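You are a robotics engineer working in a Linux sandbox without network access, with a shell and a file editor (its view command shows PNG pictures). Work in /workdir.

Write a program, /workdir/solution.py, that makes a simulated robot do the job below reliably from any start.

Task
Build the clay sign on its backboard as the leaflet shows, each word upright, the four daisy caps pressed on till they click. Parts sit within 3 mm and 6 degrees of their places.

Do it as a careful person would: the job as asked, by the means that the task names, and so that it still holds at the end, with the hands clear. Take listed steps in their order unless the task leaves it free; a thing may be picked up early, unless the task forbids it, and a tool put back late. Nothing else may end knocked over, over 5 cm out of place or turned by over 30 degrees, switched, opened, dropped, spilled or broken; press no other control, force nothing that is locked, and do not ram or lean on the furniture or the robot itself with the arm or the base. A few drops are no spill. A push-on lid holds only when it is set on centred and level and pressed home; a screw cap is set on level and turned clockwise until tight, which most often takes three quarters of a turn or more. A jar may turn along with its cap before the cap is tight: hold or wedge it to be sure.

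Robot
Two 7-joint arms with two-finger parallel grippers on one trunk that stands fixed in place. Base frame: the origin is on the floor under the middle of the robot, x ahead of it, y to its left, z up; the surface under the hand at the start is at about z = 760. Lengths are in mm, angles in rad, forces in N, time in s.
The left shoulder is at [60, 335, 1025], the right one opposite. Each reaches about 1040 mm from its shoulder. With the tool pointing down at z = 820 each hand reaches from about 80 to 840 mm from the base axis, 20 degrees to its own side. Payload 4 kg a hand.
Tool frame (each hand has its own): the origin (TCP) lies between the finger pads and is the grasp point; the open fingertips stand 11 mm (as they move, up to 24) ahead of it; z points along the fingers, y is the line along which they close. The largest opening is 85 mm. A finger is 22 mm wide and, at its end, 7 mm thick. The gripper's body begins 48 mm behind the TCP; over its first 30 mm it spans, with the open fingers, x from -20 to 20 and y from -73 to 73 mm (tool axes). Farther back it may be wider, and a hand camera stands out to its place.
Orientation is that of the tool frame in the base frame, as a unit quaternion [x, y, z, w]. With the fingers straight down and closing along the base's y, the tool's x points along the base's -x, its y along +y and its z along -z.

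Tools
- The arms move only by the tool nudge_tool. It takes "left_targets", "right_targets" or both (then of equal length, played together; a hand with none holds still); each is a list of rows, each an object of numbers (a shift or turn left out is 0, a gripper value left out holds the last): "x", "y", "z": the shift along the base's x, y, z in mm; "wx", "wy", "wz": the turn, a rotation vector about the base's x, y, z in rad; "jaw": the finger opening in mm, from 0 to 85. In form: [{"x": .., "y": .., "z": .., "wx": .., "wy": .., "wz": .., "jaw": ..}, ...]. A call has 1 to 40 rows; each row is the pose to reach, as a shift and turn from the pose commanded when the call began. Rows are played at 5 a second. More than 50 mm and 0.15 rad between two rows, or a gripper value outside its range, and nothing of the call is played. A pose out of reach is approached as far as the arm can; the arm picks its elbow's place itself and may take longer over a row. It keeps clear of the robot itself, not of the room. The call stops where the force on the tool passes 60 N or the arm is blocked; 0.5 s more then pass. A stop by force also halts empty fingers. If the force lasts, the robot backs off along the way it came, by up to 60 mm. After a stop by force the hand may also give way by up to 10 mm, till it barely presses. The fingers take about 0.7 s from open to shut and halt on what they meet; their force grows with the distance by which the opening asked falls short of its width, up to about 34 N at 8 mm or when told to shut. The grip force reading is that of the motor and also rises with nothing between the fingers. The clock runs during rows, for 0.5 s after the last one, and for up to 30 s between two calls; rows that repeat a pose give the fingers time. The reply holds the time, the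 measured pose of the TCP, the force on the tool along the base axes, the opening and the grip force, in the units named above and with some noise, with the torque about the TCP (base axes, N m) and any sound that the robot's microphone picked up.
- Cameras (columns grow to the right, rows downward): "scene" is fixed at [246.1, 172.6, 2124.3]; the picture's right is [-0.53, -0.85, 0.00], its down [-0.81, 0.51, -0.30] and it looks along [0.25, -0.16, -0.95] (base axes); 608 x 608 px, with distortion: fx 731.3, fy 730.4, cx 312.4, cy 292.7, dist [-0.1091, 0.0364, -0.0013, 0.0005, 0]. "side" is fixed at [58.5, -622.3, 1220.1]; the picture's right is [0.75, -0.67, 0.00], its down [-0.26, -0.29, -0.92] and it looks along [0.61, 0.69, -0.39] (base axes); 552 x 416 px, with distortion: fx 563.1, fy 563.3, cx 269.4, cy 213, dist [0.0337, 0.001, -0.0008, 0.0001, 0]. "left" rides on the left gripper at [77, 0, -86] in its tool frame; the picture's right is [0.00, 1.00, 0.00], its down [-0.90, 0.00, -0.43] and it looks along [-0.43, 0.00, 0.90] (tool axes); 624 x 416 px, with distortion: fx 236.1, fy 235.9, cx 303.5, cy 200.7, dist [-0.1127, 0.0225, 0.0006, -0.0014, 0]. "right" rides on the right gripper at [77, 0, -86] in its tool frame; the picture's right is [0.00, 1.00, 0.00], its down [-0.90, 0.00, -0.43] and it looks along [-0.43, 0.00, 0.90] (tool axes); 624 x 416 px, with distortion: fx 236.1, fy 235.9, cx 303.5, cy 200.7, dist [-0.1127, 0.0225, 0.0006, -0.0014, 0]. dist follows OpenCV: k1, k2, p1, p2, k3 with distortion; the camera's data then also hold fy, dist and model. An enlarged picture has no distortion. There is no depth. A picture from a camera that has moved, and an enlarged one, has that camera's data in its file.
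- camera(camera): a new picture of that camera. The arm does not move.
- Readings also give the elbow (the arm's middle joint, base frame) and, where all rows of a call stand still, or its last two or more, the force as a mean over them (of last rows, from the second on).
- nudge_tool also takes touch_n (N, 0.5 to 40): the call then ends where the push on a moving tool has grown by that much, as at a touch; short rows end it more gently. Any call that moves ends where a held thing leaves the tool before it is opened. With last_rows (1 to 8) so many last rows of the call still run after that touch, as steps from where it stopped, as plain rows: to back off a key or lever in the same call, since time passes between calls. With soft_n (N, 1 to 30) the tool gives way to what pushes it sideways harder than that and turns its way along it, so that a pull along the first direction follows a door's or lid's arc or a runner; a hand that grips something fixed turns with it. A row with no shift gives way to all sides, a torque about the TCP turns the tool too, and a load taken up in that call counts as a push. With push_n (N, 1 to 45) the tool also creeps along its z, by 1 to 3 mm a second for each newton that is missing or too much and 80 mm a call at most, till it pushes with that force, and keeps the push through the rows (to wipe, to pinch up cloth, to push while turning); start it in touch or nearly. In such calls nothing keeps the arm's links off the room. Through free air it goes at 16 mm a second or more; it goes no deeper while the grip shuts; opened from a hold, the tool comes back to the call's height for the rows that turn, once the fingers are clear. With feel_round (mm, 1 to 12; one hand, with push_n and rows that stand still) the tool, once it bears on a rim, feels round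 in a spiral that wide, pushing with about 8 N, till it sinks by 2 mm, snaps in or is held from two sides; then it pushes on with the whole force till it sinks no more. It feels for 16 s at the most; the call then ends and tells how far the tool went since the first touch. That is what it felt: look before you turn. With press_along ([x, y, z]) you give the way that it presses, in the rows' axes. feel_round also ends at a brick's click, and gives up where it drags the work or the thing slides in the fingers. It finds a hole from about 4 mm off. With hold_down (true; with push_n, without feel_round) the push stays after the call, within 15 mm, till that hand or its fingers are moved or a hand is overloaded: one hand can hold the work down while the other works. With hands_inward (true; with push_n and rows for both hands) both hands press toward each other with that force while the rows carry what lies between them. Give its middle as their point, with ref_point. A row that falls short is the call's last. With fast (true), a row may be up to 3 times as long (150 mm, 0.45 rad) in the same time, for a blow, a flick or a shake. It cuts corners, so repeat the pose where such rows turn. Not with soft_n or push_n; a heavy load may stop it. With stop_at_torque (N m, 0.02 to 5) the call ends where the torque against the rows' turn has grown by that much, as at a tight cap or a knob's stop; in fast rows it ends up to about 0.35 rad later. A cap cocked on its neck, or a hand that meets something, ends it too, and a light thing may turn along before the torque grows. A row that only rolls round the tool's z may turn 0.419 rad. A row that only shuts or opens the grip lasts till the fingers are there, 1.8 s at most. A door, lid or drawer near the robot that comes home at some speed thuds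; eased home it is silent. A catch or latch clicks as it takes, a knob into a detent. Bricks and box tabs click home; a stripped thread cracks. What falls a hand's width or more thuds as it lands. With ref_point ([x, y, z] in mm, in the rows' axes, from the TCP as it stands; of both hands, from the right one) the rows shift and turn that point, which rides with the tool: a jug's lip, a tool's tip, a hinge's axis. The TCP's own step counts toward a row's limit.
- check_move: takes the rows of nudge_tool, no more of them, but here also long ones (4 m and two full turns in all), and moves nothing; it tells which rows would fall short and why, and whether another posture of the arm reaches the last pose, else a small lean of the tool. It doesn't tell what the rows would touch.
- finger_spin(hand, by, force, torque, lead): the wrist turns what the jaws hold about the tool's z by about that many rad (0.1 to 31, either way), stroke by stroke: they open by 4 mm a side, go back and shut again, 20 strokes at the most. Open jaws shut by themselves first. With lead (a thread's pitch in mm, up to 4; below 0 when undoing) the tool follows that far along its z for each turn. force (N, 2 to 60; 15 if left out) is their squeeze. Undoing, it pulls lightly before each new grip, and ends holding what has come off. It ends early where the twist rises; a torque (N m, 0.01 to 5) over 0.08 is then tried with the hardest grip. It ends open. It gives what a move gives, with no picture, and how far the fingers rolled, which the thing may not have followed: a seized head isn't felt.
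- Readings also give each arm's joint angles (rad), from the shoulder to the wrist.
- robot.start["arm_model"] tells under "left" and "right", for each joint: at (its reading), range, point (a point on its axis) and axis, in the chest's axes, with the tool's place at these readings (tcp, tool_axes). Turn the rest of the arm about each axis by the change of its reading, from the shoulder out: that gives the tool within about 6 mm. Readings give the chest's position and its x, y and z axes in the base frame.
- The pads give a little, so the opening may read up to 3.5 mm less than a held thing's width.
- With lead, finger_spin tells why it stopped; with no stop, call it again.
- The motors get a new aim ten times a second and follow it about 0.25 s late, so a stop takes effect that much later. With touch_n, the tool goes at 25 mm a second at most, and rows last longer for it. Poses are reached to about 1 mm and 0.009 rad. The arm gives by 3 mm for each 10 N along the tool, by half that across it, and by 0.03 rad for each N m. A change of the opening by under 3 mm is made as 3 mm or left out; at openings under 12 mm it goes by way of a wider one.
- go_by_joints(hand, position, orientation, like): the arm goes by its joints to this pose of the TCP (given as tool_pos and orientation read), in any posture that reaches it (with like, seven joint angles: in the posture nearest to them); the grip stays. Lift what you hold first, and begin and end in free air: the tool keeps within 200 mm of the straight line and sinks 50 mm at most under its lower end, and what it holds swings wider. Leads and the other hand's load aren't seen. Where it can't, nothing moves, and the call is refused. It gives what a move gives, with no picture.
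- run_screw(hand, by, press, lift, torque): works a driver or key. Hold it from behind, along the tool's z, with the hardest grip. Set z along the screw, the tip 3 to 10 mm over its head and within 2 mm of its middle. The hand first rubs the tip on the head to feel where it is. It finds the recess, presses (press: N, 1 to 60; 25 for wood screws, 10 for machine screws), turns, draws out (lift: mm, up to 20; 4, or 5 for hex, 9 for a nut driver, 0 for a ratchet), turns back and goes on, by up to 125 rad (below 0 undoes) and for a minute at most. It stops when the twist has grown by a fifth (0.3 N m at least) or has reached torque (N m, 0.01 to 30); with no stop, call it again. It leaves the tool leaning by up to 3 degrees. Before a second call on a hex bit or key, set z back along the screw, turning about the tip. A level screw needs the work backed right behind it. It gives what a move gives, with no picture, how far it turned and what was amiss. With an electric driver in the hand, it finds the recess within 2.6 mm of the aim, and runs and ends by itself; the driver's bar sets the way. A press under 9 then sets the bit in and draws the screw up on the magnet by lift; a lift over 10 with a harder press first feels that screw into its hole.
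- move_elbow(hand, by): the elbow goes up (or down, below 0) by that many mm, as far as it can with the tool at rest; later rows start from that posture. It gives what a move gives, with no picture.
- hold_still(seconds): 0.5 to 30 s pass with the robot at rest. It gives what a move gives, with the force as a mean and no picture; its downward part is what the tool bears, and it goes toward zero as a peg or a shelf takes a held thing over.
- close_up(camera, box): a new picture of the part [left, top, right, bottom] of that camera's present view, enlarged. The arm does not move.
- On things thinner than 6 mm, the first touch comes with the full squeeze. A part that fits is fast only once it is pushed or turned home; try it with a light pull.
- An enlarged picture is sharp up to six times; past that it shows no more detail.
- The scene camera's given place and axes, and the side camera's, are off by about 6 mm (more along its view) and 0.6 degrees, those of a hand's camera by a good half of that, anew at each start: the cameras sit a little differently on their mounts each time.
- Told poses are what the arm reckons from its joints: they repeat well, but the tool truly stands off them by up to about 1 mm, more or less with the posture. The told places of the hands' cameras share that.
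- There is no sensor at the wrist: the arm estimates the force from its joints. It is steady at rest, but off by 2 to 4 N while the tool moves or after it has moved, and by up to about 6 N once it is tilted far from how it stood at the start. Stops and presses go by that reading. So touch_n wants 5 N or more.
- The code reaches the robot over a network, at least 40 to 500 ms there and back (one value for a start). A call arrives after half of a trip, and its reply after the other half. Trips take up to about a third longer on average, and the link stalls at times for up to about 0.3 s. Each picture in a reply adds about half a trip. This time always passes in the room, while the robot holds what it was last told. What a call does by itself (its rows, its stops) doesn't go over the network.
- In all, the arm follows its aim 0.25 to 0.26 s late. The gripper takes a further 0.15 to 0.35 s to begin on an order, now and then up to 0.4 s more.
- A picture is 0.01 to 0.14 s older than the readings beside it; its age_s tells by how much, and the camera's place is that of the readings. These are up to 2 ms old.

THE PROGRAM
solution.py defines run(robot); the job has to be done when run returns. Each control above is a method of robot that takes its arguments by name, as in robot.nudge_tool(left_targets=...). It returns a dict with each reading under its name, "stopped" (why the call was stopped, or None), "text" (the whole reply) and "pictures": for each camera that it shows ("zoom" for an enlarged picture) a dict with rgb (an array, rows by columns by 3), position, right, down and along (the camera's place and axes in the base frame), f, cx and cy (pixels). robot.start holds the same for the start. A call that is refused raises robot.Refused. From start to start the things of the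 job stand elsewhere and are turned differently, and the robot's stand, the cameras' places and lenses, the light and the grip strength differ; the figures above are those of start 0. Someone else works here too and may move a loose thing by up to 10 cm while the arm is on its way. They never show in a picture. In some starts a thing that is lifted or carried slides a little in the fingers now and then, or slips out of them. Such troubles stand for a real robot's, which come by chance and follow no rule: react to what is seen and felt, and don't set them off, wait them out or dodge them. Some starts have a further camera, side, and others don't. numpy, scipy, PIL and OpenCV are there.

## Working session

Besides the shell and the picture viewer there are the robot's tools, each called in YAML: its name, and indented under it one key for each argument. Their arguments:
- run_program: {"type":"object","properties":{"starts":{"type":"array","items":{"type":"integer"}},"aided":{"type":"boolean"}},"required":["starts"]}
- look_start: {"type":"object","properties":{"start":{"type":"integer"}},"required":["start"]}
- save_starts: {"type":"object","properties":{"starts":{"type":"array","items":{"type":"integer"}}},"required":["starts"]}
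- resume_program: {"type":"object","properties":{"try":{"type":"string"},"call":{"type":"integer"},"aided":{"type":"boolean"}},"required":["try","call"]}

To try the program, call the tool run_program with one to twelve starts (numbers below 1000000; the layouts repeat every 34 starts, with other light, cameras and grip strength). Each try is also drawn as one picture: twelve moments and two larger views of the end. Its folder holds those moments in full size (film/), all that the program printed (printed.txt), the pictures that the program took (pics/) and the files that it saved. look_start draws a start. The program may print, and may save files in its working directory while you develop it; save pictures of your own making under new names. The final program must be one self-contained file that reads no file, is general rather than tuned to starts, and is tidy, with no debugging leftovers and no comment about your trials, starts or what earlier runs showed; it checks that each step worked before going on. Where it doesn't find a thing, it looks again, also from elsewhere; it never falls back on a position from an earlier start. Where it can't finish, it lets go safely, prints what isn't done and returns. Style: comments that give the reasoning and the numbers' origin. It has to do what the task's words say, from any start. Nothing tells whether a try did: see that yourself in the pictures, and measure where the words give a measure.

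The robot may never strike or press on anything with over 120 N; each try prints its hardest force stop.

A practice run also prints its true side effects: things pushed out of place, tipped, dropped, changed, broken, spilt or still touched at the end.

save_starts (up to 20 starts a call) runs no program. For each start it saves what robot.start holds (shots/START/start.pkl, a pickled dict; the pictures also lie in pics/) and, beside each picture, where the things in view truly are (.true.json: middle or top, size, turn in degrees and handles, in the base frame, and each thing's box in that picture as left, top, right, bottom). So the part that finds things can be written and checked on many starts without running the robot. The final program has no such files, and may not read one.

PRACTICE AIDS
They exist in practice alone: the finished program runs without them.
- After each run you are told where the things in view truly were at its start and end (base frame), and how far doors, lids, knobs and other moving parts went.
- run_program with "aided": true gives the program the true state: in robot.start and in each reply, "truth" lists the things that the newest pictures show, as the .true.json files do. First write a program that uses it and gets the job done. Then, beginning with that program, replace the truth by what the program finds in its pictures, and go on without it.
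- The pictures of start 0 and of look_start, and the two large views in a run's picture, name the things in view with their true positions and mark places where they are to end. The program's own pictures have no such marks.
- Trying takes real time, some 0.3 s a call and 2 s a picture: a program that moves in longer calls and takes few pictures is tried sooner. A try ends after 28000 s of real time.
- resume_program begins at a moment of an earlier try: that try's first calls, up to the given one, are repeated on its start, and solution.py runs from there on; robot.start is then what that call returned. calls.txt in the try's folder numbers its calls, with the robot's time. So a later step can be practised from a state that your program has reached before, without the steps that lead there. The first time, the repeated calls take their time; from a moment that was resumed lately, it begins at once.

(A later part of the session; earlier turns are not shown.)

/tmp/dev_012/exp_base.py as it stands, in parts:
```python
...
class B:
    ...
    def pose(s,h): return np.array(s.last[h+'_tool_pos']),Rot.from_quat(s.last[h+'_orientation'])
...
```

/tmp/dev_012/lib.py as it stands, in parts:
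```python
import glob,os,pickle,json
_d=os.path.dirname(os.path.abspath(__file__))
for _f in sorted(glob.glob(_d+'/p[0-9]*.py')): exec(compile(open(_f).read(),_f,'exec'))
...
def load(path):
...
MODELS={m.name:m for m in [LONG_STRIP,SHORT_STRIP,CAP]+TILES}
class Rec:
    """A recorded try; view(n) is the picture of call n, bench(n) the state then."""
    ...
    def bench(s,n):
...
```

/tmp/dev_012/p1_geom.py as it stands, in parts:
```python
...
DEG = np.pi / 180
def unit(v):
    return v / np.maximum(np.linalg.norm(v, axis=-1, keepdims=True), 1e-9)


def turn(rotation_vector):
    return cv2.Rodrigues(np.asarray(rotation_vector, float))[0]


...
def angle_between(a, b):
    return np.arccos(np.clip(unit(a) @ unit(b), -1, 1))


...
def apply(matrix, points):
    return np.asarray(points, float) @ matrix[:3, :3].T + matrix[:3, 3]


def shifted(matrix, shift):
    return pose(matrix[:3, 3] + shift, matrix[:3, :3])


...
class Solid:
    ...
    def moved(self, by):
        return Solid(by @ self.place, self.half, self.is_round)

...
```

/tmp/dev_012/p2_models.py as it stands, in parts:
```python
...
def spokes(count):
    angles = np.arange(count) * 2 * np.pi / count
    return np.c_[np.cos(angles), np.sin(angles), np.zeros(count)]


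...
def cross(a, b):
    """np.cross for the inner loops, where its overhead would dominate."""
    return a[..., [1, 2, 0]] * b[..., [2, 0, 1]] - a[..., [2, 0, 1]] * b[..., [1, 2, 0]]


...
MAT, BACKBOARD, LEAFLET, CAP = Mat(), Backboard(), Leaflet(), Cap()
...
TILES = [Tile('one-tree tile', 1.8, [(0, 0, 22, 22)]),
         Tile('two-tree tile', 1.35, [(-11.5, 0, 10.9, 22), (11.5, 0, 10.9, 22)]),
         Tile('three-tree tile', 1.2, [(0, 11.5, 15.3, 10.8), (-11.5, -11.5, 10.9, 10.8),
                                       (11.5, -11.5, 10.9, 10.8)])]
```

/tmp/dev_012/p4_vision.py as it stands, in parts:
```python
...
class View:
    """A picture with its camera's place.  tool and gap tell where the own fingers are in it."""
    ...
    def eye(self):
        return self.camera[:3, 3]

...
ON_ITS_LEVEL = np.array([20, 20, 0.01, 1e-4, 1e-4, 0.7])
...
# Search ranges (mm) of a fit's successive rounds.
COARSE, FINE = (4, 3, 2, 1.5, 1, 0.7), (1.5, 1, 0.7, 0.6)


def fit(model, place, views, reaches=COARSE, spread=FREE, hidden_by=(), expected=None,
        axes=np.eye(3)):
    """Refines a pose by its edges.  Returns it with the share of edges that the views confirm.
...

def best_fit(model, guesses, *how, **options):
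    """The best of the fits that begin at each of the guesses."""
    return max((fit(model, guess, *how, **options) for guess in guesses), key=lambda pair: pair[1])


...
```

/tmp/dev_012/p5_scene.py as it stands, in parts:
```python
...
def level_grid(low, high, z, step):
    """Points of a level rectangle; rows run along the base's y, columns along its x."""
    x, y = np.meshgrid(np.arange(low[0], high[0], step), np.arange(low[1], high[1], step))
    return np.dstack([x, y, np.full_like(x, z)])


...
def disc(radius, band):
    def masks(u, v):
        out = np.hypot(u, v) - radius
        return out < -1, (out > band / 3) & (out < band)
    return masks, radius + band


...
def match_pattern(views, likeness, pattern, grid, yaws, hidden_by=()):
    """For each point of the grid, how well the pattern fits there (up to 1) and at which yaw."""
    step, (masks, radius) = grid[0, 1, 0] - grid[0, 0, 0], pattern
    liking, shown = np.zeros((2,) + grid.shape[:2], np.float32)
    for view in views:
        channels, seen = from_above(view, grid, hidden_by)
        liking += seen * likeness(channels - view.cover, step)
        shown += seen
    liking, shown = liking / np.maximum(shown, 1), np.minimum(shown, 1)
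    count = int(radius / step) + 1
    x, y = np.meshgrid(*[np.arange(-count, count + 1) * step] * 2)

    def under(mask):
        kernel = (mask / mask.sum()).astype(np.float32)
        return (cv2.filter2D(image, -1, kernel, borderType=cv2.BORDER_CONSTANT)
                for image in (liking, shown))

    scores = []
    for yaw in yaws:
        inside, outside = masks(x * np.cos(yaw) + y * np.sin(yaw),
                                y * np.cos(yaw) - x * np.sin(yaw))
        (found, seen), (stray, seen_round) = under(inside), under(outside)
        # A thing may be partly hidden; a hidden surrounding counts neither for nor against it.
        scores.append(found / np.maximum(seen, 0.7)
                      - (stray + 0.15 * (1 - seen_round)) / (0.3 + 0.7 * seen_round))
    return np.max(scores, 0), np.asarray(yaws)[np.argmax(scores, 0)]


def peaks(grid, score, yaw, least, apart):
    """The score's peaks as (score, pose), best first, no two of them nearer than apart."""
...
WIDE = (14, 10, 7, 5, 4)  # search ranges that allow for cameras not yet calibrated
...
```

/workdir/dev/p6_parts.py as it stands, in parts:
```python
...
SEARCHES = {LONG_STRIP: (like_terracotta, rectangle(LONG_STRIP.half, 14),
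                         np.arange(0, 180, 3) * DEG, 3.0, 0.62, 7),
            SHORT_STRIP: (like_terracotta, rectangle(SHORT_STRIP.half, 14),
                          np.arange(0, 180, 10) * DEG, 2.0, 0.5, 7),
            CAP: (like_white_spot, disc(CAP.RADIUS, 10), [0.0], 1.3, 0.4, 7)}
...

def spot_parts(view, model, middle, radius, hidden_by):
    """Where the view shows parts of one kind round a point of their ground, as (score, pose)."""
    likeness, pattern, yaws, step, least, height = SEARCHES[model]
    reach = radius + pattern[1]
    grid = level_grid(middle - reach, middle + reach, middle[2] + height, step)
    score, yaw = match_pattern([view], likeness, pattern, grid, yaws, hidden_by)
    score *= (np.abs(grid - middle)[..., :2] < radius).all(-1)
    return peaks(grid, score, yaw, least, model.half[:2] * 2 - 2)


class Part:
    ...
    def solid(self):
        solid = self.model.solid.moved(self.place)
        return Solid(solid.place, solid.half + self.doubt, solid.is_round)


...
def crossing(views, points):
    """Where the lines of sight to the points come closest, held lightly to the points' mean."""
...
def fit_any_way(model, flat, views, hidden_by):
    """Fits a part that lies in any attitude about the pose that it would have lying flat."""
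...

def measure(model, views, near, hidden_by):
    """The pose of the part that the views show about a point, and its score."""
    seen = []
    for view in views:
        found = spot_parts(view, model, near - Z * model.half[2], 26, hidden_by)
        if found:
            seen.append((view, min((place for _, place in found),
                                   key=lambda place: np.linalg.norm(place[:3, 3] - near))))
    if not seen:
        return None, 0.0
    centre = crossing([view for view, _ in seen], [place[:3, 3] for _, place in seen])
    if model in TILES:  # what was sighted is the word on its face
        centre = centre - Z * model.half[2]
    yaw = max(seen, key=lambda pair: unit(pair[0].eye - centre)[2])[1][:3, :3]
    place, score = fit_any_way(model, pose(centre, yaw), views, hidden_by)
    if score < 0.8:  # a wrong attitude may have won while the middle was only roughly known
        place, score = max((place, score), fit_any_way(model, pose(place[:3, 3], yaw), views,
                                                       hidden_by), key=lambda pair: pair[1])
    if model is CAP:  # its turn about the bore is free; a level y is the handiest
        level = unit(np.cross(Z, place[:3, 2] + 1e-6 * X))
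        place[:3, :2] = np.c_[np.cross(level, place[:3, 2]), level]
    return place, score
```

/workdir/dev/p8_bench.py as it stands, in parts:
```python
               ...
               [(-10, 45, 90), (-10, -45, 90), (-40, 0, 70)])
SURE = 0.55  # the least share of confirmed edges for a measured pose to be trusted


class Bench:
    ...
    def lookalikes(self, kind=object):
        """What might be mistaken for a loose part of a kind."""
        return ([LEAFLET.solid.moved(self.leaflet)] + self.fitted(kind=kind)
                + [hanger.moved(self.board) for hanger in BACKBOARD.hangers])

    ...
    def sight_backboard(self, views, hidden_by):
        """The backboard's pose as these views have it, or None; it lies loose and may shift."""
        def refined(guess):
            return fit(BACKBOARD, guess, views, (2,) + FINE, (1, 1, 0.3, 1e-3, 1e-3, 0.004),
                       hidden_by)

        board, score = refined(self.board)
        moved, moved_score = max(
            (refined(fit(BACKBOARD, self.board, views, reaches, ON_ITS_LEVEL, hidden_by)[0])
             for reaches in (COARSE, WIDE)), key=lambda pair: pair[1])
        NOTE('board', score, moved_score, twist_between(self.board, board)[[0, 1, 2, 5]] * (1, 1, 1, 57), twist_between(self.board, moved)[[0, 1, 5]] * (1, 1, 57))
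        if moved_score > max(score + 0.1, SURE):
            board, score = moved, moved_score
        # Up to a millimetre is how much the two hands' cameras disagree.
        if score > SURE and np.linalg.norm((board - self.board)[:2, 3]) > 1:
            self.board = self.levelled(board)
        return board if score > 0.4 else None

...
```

```bash
cd /workdir; cat > /tmp/t25.py <<'EOF'
exec(open('/workdir/dev/lib.py').read().replace("os.path.abspath(__file__)","'/workdir/dev/lib.py'"))
C=pickle.load(open('/tmp/cases_014.pkl','rb'))
for i,c in enumerate(C):
    t=c['truth']
    if c['score']<0.74 and not (c['run'][-3:] in('117','119','127') and 'tile' in c['name']): print(i,c['run'],c['ns'],c['name'],c['near'],c['score'],t and (t['centre'],t['tilt'],t['yaw']))
EOF
python3 /tmp/t25.py; grep -n '^>> \(inspect\|PLAN\|SETBACK\|DROP\|parts\)' runs/014_start122/log.txt | head -14 | cut -c1-170;  grep -n '^>> \(inspect\|PLAN\|SETBACK\|DROP\|parts\)' runs/014_start125/log.txt | grep -B4 -A12 'no short' | head -32 | cut -c1-170
```

```text
14 014_start104 [355, 357, 359] three-tree tile [520.77 116.35 776.63] 0.0 ([521.0, 119.0, 790.0], 33, -90.0)
48 014_start106 [627, 629, 631] daisy cap [ 513.56 -186.74  774.69] 0.72 ([515.0, -189.0, 778.0], 90, 10.0)
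74 014_start110 [548, 550, 552] daisy cap [ 694.58 -353.33  764.9 ] 0.67 ([694.0, -351.0, 766.0], 0, -38.0)
111 014_start118 [237, 239, 241] short frame strip [ 564.81 -121.19  773.55] 0.67 ([565.0, -120.0, 773.0], 0, -89.0)
172 014_start122 [226, 228, 230] long frame strip [577.5   34.91 785.47] 0.73 ([579.0, 110.0, 788.0], 90, -91.0)
209 014_start125 [221, 223, 225] short frame strip [593.59  98.12 785.53] 0.51 ([580.0, 96.0, 785.0], 0, -89.0)
210 014_start125 [238, 240, 242] short frame strip [575.99  94.95 785.53] 0.41 ([580.0, 96.0, 785.0], 0, -89.0)
212 014_start125 [277, 279, 281] short frame strip [579.15  95.69 785.08] 0.4 ([580.0, 96.0, 785.0], 0, -89.0)
69:>> parts False lon[739. 103. 773.] lon[691. 106. 773.] thr[626. 312. 777.] two[711. 300. 777.] one[566. 429. 768.] sho[ 662. -186.  773.] sho[468.  25. 772.] sho[510. 
81:>> inspect long frame strip [691.06 105.88 773.47] 0.98 (array([692.31, 109.69, 772.7 ]), array([ 0.01, -0.  ,  1.  ]))
82:>> PLAN long frame strip left pitch 0.00 lean 0.50 [-7.    0.   22.34] depth 6.80 lower long strip cost 0.26
97:>> DROP long frame strip row 5 [543.65 103.06 842.28]
100:>> SETBACK the left hand was made to drop its load
118:>> parts False lon[740. 103. 773.] thr[626. 312. 777.] two[711. 299. 777.] one[566. 429. 768.] sho[ 663. -186.  773.] sho[511. -82. 773.] sho[ 599. -110.  773.] sho[4
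145:>> parts True lon[740. 103. 773.] lon[577. 106. 785.] thr[626. 312. 777.] two[711. 299. 777.] one[566. 429. 768.] sho[470.  23. 773.] sho[510. -81. 773.] sho[ 663. -1
155:>> inspect long frame strip [576.79 106.35 785.47] 0.95 (array([578.27, 110.37, 787.57]), array([ 1.  , -0.02,  0.  ]))
156:>> SETBACK no hand can take the long frame strip
174:>> parts False lon[741. 104. 773.] lon[578. 107. 785.] thr[626. 312. 777.] two[711. 300. 777.] one[566. 429. 768.] sho[ 662. -186.  773.] sho[510. -82. 773.] sho[468.
201:>> parts True lon[739. 103. 773.] lon[578. 107. 785.] thr[626. 312. 777.] two[711. 300. 777.] one[571. 426. 768.] sho[470.  23. 773.] sho[510. -81. 773.] sho[ 662. -1
211:>> inspect long frame strip [738.82 103.41 773.47] 0.95 (array([740.34, 104.82, 772.93]), array([0.02, 0.  , 1.  ]))
212:>> PLAN long frame strip left pitch 0.00 lean 2.81 [-7.    0.   22.34] depth 6.80 upper long strip cost 1.50
227:>> DROP long frame strip row 2 [708.36  98.95 843.14]
435:>> DROP short frame strip row 6 [580.32  95.61 842.09]
438:>> SETBACK the left hand was made to drop its load
456:>> parts False two[711. 250. 777.] one[668. 335. 777.] thr[501. 360. 777.] sho[460.  22. 765.] sho[ 676. -198.  774.] sho[594.  98. 786.] dai[ 504. -262.  766.] dai[ 
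468:>> inspect short frame strip [593.59  98.12 785.53] 0.51 (array([577.64,  95.23, 781.76]), array([ 0.21, -0.02,  0.98]))
469:>> SETBACK no short frame strip lies where one was seen
487:>> parts False two[712. 249. 777.] one[668. 335. 777.] thr[502. 365. 768.] sho[461.  23. 765.] sho[ 677. -199.  774.] sho[576.  95. 786.] dai[ 505. -261.  766.] dai[ 
499:>> inspect short frame strip [575.99  94.95 785.53] 0.41 (array([574.11,  96.81, 759.  ]), array([-0.02,  0.98,  0.18]))
500:>> SETBACK no short frame strip lies where one was seen
518:>> parts False one[667. 334. 777.] two[712. 249. 777.] thr[501. 360. 777.] sho[461.  22. 765.] sho[ 676. -198.  774.] sho[594.  97. 786.] dai[ 713. -104.  775.] dai[ 
545:>> parts True two[711. 249. 777.] one[668. 335. 777.] thr[504. 360. 768.] sho[461.  22. 765.] sho[ 676. -198.  774.] sho[609.  97. 795.] dai[ 505. -262.  766.] dai[ 7
555:>> inspect short frame strip [609.19  96.96 794.53] 0.91 (array([579.15,  95.69, 785.08]), array([0.  , 0.01, 1.  ]))
565:>> inspect short frame strip [579.15  95.69 785.08] 0.40 (array([575.45,  97.48, 762.79]), array([-0.01,  0.89,  0.46]))
566:>> SETBACK no short frame strip lies where one was seen
584:>> parts False two[711. 249. 777.] one[667. 335. 777.] thr[501. 360. 777.] sho[461.  21. 765.] sho[ 676. -198.  774.] sho[593.  97. 786.] dai[ 505. -263.  766.] dai[ 
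611:>> parts True one[668. 335. 777.] two[712. 250. 777.] thr[500. 360. 777.] sho[461.  21. 765.] sho[ 676. -198.  774.] sho[563.  95. 794.] dai[ 504. -261.  766.] dai[ 7
621:>> inspect short frame strip [562.95  95.29 793.53] 0.89 (array([579.1 ,  95.62, 785.33]), array([ 0.  , -0.01,  1.  ]))
631:>> inspect short frame strip [579.1   95.62 785.33] 0.92 (array([579.33,  95.56, 785.2 ]), array([0., 0., 1.]))
649:>> inspect short frame strip [460.85  21.44 764.53] 0.97 (array([460.03,  19.88, 769.89]), array([-0.23, -0.  ,  0.97]))
650:>> PLAN short frame strip left pitch 0.00 lean 13.50 [ 0.    0.   22.34] depth 6.50 short strip 3 cost 0.69
702:>> inspect short frame strip [ 676.06 -198.11  773.53] 0.96 (array([ 675.94, -199.21,  773.75]), array([-0.,  0.,  1.]))
703:>> PLAN short frame strip right pitch 0.00 lean 0.13 [ 0.    0.   21.34] depth 7.50 short strip 4 cost 0.25
718:>> DROP short frame strip row 5 [ 648.86 -155.66  842.12]
721:>> SETBACK the right hand was made to drop its load
739:>> parts False two[712. 249. 777.] one[667. 334. 777.] thr[500. 359. 777.] sho[ 648. -156.  774.] dai[ 713. -104.  775.] dai[ 757. -212.  775.] dai[ 597. -121.  775.]
749:>> inspect short frame strip [ 647.78 -155.9   773.53] 0.99 (array([ 647.8 , -155.71,  773.81]), array([-0.,  0.,  1.]))
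```

```bash
cd /workdir; python3 - <<'EOF'
def sub(path, old, new):
    s=open(path).read(); assert s.count(old)==1,(path,old,s.count(old)); open(path,'w').write(s.replace(old,new))

sub('dev/p5_scene.py','''    step, (masks, radius) = grid[0, 1, 0] - grid[0, 0, 0], pattern
''','''    step, (masks, radius) = np.linalg.norm(grid[0, 1] - grid[0, 0]), pattern
''')
sub('dev/p6_parts.py','''def spot_parts(view, model, middle, radius, hidden_by):
    """Where the view shows parts of one kind round a point of their ground, as (score, pose)."""
    likeness, pattern, yaws, step, least, height = SEARCHES[model]
    reach = radius + pattern[1]
    grid = level_grid(middle - reach, middle + reach, middle[2] + height, step)
    score, yaw = match_pattern([view], likeness, pattern, grid, yaws, hidden_by)
    score *= (np.abs(grid - middle)[..., :2] < radius).all(-1)
    return peaks(grid, score, yaw, least, model.half[:2] * 2 - 2)
''','''def spot_parts(view, model, middle, radius, hidden_by, lean=np.eye(3)):
    """Where the view shows parts of one kind round a point of their ground, as (score, pose)."""
    likeness, pattern, yaws, step, least, height = SEARCHES[model]
    reach, plane = np.full(2, radius + pattern[1]), pose(middle + Z * height, lean)
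    grid = level_grid(-reach, reach, 0, step)
    score, yaw = match_pattern([view], likeness, pattern, apply(plane, grid), yaws, hidden_by)
    score *= (np.abs(grid) < radius).all(-1)
    return [(score, plane @ place)
            for score, place in peaks(grid, score, yaw, least, model.half[:2] * 2 - 2)]
''')
s=open('dev/p6_parts.py').read()
i=s.index('def measure(')
s=s[:i]+'''def fit_by_sight(model, views, near, hidden_by):
    """Fits the part where the lines of sight to its look from above cross."""
    seen = []
    for view in views:
        found = spot_parts(view, model, near - Z * model.half[2], 26, hidden_by)
        if found:
            seen.append((view, min((place for _, place in found),
                                   key=lambda place: np.linalg.norm(place[:3, 3] - near))))
    if not seen:
        return None, 0.0
    centre = crossing([view for view, _ in seen], [place[:3, 3] for _, place in seen])
    if model in TILES:  # what was sighted is the word on its face
        centre = centre - Z * model.half[2]
    yaw = max(seen, key=lambda pair: unit(pair[0].eye - centre)[2])[1][:3, :3]
    place, score = fit_any_way(model, pose(centre, yaw), views, hidden_by)
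    if score > CLEAR:
        return place, score
    # A wrong attitude may have won while the middle was only roughly known.
    return best_of([(place, score), fit_any_way(model, pose(place[:3, 3], yaw), views, hidden_by)])


def leaning_guesses(tile, views, near):
    """Poses of a tile that leans against the sign or lies on it, from its word on tilted planes."""
    found = []
    for view, tilt in itertools.product(views, (0, 22, 42)):
        for lean in (turn(axis * tilt * DEG) for axis in spokes(10 if tilt else 1)):
            # A leaning tile's word stands about 10 mm higher than a flat one's.
            if unit(view.eye - near) @ lean[:, 2] > 0.6:
                found += [(score, unit(view.eye - place[:3, 3]), place @ pose(-Z * tile.half[2]))
                          for score, place in spot_parts(view, tile, near + 2 * Z, 30, (), lean)]
    # One picture leaves the depth open.
    return [shifted(place, sight * depth) for depth in range(-18, 19, 6)
            for _, sight, place in sorted(found, key=lambda entry: -entry[0])[:4]]


def measure(model, views, near, hidden_by, guesses):
    """The pose of the part that the views show about a point, and its score.

    The guesses are poses to try if its look from above leads to no clear fit.
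    """
    place, score = fit_by_sight(model, views, near, hidden_by)
    if score < CLEAR:
        guesses = guesses + (leaning_guesses(model, views, near) if model in TILES else [])
        place, score = best_of([(place, score)] + [
            fit(model, guess, views, (5,) + COARSE, hidden_by=hidden_by) for guess in guesses])
    if model is CAP and place is not None:  # its turn about the bore is free; a level y is handy
        level = unit(np.cross(Z, place[:3, 2] + 1e-6 * X))
        place[:3, :2] = np.c_[np.cross(level, place[:3, 2]), level]
    return place, score
'''
open('dev/p6_parts.py','w').write(s)
sub('dev/p4_vision.py','''def best_fit(model, guesses, *how, **options):
    """The best of the fits that begin at each of the guesses."""
    return max((fit(model, guess, *how, **options) for guess in guesses), key=lambda pair: pair[1])
''','''def best_of(fits):
    return max(fits, key=lambda pair: pair[1])


def best_fit(model, guesses, *how, **options):
    """The best of the fits that begin at each of the guesses."""
    return best_of(fit(model, guess, *how, **options) for guess in guesses)
''')
sub('dev/p4_vision.py','''COARSE, FINE = (4, 3, 2, 1.5, 1, 0.7), (1.5, 1, 0.7, 0.6)
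''','''COARSE, FINE = (4, 3, 2, 1.5, 1, 0.7), (1.5, 1, 0.7, 0.6)
# Shares of confirmed edges from which a pose is trusted, and from which no better one is sought.
SURE, CLEAR = 0.55, 0.8
''')
sub('dev/p8_bench.py','''SURE = 0.55  # the least share of confirmed edges for a measured pose to be trusted
''','')
sub('dev/p8_bench.py','''        moved, moved_score = max(
            (refined(fit(BACKBOARD, self.board, views, reaches, ON_ITS_LEVEL, hidden_by)[0])
             for reaches in (COARSE, WIDE)), key=lambda pair: pair[1])
''','''        moved, moved_score = best_of(
            refined(fit(BACKBOARD, self.board, views, reaches, ON_ITS_LEVEL, hidden_by)[0])
            for reaches in (COARSE, WIDE))
''')
EOF
cat > /tmp/t26.py <<'EOF'
exec(open('/workdir/dev/lib.py').read().replace("os.path.abspath(__file__)","'/workdir/dev/lib.py'"))
import time,sys
C=pickle.load(open('/tmp/cases_014.pkl','rb')); R=Rec('014_start122'); b=R.bench(30); seen={}
for i,c in enumerate(C):
    t=c['truth']
    if c['score']>=0.8 and not ('tile' in c['name'] and t and t['tilt']>20): continue
    key=(c['run'],str(t and t['centre'])); seen[key]=seen.get(key,0)+1
    if seen[key]>3 or c['name']=='daisy cap' and c['score']>0.74: continue
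    st=c['state']; b.mat,b.board,b.leaflet=st['mat'],st['board'],st['leaflet']
    for x,f in zip(b.seats,st['filled']): x.filled=f
    vs=[]
    for p in c['pics']: v=View(*p[:4]); v.cover=p[4]; vs.append(v)
    m=MODELS[c['name']]; t0=time.time()
    g=[b.board@s.local for s in b.seats if s.model is m and not s.filled and np.linalg.norm((b.board@s.local)[:3,3]-c['near'])<40]
    p,s=measure(m,vs,c['near'],b.lookalikes(type(m)),g)
    print(i,c['run'],c['name'][:9],c['score'],'->',round(s,2),p is not None and (p[:3,3],round(angle_between(p[:3,2],Z)/DEG),round(np.arctan2(p[1,0],p[0,0])/DEG)),t and (t['centre'],t['tilt'],t['yaw']),round(time.time()-t0,1),flush=True)
EOF
python3 /tmp/t26.py
```

```text
9 014_start104 one-tree  0.92 -> 0.92 (array([574.61, 195.5 , 788.55]), 27, -89) ([575.0, 196.0, 788.0], 27, -89.0) 1.3
14 014_start104 three-tre 0.0 -> 0.96 (array([521.51, 118.98, 790.07]), 33, -90) ([521.0, 119.0, 790.0], 33, -90.0) 34.2
15 014_start104 three-tre 0.96 -> 0.96 (array([521.74, 118.9 , 790.4 ]), 33, -90) ([521.0, 119.0, 790.0], 33, -90.0) 2.1
48 014_start106 daisy cap 0.72 -> 0.72 (array([ 515.24, -187.95,  778.22]), 87, 101) ([515.0, -189.0, 778.0], 90, 10.0) 0.9
69 014_start110 three-tre 0.92 -> 0.92 (array([578.31, -86.24, 798.1 ]), 21, -84) ([579.0, -86.0, 799.0], 21, -84.0) 2.4
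74 014_start110 daisy cap 0.67 -> 0.67 (array([ 692.97, -351.18,  764.77]), 0, 36) ([694.0, -351.0, 766.0], 0, -38.0) 1.0
91 014_start117 two-tree  0.95 -> 0.95 (array([648.77,  35.84, 787.77]), 26, -84) ([649.0, 36.0, 788.0], 26, -84.0) 1.9
94 014_start117 two-tree  0.0 -> 0.9 (array([606.84,  87.21, 792.32]), 40, -90) ([607.0, 87.0, 792.0], 41, -90.0) 30.1
95 014_start117 two-tree  0.0 -> 0.91 (array([606.69,  87.35, 792.08]), 40, -90) ([607.0, 87.0, 792.0], 41, -90.0) 28.6
96 014_start117 two-tree  0.0 -> 0.91 (array([606.73,  87.41, 792.07]), 40, -90) ([607.0, 87.0, 792.0], 41, -90.0) 27.8
111 014_start118 short fra 0.67 -> 0.67 (array([ 564.2 , -120.5 ,  773.67]), 1, 1) ([565.0, -120.0, 773.0], 0, -89.0) 1.2
130 014_start119 two-tree  0.94 -> 0.93 (array([597.77,  74.87, 787.45]), 24, -90) ([598.0, 74.0, 787.0], 25, -90.0) 1.8
131 014_start119 two-tree  0.41 -> 0.95 (array([589.48,  50.3 , 789.57]), 31, -90) ([590.0, 50.0, 789.0], 31, -90.0) 28.6
132 014_start119 two-tree  0.43 -> 0.94 (array([589.65,  50.37, 789.61]), 31, -90) ([590.0, 50.0, 789.0], 31, -90.0) 29.6
133 014_start119 two-tree  0.44 -> 0.95 (array([589.55,  50.33, 789.69]), 31, -90) ([590.0, 50.0, 789.0], 31, -90.0) 28.8
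154 014_start121 one-tree  0.93 -> 0.93 (array([474.12, 202.69, 801.22]), 21, -58) ([474.0, 202.0, 801.0], 21, -58.0) 1.3
172 014_start122 long fram 0.73 -> 0.73 (array([577.21,  65.28, 787.67]), 90, 89) ([579.0, 110.0, 788.0], 90, -91.0) 1.7
194 014_start124 three-tre 0.96 -> 0.96 (array([467.72,  34.77, 787.96]), 26, -37) ([468.0, 35.0, 788.0], 26, -37.0) 1.9
209 014_start125 short fra 0.51 -> 0.93 (array([579.03,  95.51, 785.47]), 0, 1) ([580.0, 96.0, 785.0], 0, -89.0) 1.1
210 014_start125 short fra 0.41 -> 0.94 (array([579.05,  95.66, 785.23]), 0, 1) ([580.0, 96.0, 785.0], 0, -89.0) 1.1
212 014_start125 short fra 0.4 -> 0.91 (array([579.09,  95.79, 785.25]), 1, 1) ([580.0, 96.0, 785.0], 0, -89.0) 1.1
244 014_start127 two-tree  0.38 -> 0.96 (array([634.59,  22.68, 792.32]), 27, -53) ([634.0, 23.0, 793.0], 27, -53.0) 26.2
245 014_start127 two-tree  0.41 -> 0.96 (array([634.58,  22.6 , 792.27]), 27, -53) ([634.0, 23.0, 793.0], 27, -53.0) 25.3
246 014_start127 two-tree  0.37 -> 0.97 (array([634.51,  22.56, 792.43]), 27, -53) ([634.0, 23.0, 793.0], 27, -53.0) 24.6
274 014_start130 daisy cap 0.74 -> 0.73 (array([615.8 ,  39.57, 777.72]), 92, 1) ([615.0, 39.0, 778.0], 90, 92.0) 0.7
```

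```bash
cd /workdir; cat > /tmp/t27.py <<'EOF'
exec(open('/workdir/dev/lib.py').read().replace("os.path.abspath(__file__)","'/workdir/dev/lib.py'"))
import re
for run in ('014_start117','014_start118','014_start127','014_start106'):
    R=Rec(run); shots=[]; last=None
    for l in open(f'/workdir/runs/{run}/log.txt'):
        m=re.match(r'#(\d+) close_up',l)
        if m: shots.append(int(m[1]))
        if l.startswith('>> parts True') or (run=='014_start106' and l.startswith('>> parts') and 'thr[' in l): last=shots[-12:] if 'True' in l else shots[-4:]
    b=R.bench(last[-1]); T={tuple(t['centre']):t['tilt'] for n in last for t in R.R[n][2]['truth'] if 'tile' in t['name']}
    print(run,T)
    hid=[LEAFLET.solid.moved(b.leaflet)]+[h.moved(b.board) for h in BACKBOARD.hangers]
    for n in last:
        view=R.view(n); sight=view.camera[:3,2]; middle=view.eye+sight*(b.mat[2,3]-view.eye[2])/sight[2]
        for middle,radius in ((middle,270),(b.board[:3,3]+12*Z,150))[1:]:
            grid=level_grid(middle-radius,middle+radius,middle[2]+16,1.5)
            score,yaw=match_pattern([view],like_stroke,disc(22,16),grid,[0.0],hid); row=[]
            for s,near in peaks(grid,score,yaw,0.1,40):
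                w=[(round(q,2),t.name[:3]) for t in TILES for q,p in spot_parts(view,t,near[:3,3]-16*Z,14,hid)]
                row.append('%.2f@(%d,%d)%s'%(s,near[0,3],near[1,3],max(w) if w else ''))
            print('  ',n,*row)
EOF
python3 /tmp/t27.py
```

```text
014_start117 {(580.0, 31.0, 789.0): 0, (607.0, 87.0, 792.0): 41, (527.0, 272.0, 774.0): 10}
   568 0.28@(601,95) 0.20@(562,35)(0.72, 'one') 0.15@(595,-129)
   570 0.30@(607,100)(0.45, 'two') 0.19@(591,35)(0.76, 'one')
   573 0.21@(561,2) 0.11@(603,-139)
   575
   577 0.24@(580,38)(0.72, 'one') 0.17@(606,95)
   579 0.14@(589,37)
   581 0.14@(600,-153)
   583
   586 0.23@(600,76) 0.18@(567,20)(0.69, 'one')
   588 0.18@(603,83) 0.14@(601,14)
   590 0.20@(570,41)(0.69, 'one') 0.17@(603,97)
   592
014_start118 {(530.0, 132.0, 789.0): 0, (530.0, 59.0, 789.0): 0, (531.0, 45.0, 805.0): 0}
   589 0.35@(533,38)(0.69, 'thr') 0.23@(518,137)(0.72, 'one') 0.17@(545,-30) 0.16@(500,86)(0.44, 'one')
   591 0.21@(544,137)(0.76, 'one') 0.12@(536,41)(0.47, 'thr')
   594 0.17@(518,107)(0.68, 'one') 0.11@(527,48)
   596 0.26@(524,41)(0.83, 'thr')
   598 0.31@(533,39)(0.64, 'thr') 0.18@(524,116)(0.71, 'one')
   600 0.18@(541,113)(0.75, 'one') 0.13@(547,45)
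   602 0.12@(551,-53)
   604
   607 0.30@(532,38)(0.67, 'thr') 0.21@(517,128)(0.74, 'one') 0.13@(506,87)
   609 0.14@(547,62)
   611
   613
014_start127 {(579.0, 31.0, 789.0): 0, (634.0, 23.0, 793.0): 27, (495.0, 224.0, 777.0): 0}
   548 0.20@(637,25) 0.18@(563,45)(0.68, 'one') 0.11@(596,-128)
   550 0.31@(638,24)(0.45, 'two') 0.21@(586,46)(0.74, 'one')
   553 0.19@(635,18) 0.17@(571,28)(0.66, 'one')
   555 0.16@(646,12)
   557 0.23@(635,19) 0.21@(574,24)(0.67, 'one')
   559 0.29@(638,18)(0.53, 'two') 0.11@(590,6)
   561
   563
   566 0.28@(641,21) 0.20@(574,28)(0.71, 'one')
   568 0.27@(637,22) 0.13@(604,-145)
   570 0.21@(637,34) 0.16@(577,33)(0.71, 'one')
   572
014_start106 {(481.0, 33.0, 789.0): 0, (480.0, -40.0, 789.0): 0, (480.0, -112.0, 789.0): 0}
   458 0.23@(462,-95)(0.64, 'thr') 0.23@(462,37)(0.73, 'one') 0.17@(477,-29)(0.6, 'two')
   460 0.24@(480,-31)(0.72, 'two') 0.20@(492,36)(0.73, 'one') 0.12@(494,-88)
   463 0.18@(464,6) 0.18@(462,-124)(0.5, 'thr') 0.13@(462,-55)(0.54, 'two')
   465 0.18@(479,-50)(0.66, 'two') 0.18@(473,-115)(0.71, 'thr') 0.10@(494,6)
   467 0.23@(474,-43)(0.61, 'two') 0.22@(467,-109)(0.53, 'thr') 0.19@(468,18)(0.63, 'one')
   469 0.19@(497,16)
   471 0.13@(468,-134)
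   473
   476 0.25@(473,-37)(0.61, 'two') 0.24@(467,-107)(0.58, 'thr') 0.20@(477,27)(0.71, 'one')
   478 0.17@(473,-107)(0.71, 'thr') 0.16@(497,-35)
   480 0.23@(468,42)(0.67, 'one')
   482
```

```bash
cd /workdir; ls; ls dev; cat build.sh; wc -l dev/p*.py
```

```text
__pycache__
build.sh
dev
pics
runs
shots
solution.py
start0
brief.sh
exp_base.py
lib.py
mont.py
p0_head.py
p1_geom.py
p2_models.py
p3_grip.py
p4_vision.py
p5_scene.py
p6_parts.py
p7_arm.py
p8_bench.py
p9_plan.py
p9z_job.py
show.sh
x_collect.py
z_drop.py
z_spy.py
#!/bin/bash
# dev build: ./build.sh ; stress build: ./build.sh drop ; final build: ./build.sh final
cd /workdir
if [ "$1" = final ]; then cat dev/p[0-9]*.py | grep -v '^ *NOTE(' | grep -v '# NOTE($' > solution.py
elif [ "$1" = drop ]; then cat dev/p[0-9]*.py dev/z_spy.py dev/z_drop.py > solution.py
else cat dev/p[0-9]*.py dev/z_spy.py > solution.py; fi
python3 -m py_compile solution.py
    17 dev/p0_head.py
   109 dev/p1_geom.py
   288 dev/p2_models.py
    57 dev/p3_grip.py
   174 dev/p4_vision.py
   192 dev/p5_scene.py
   173 dev/p6_parts.py
   195 dev/p7_arm.py
   392 dev/p8_bench.py
   240 dev/p9_plan.py
   307 dev/p9z_job.py
  2144 total
```

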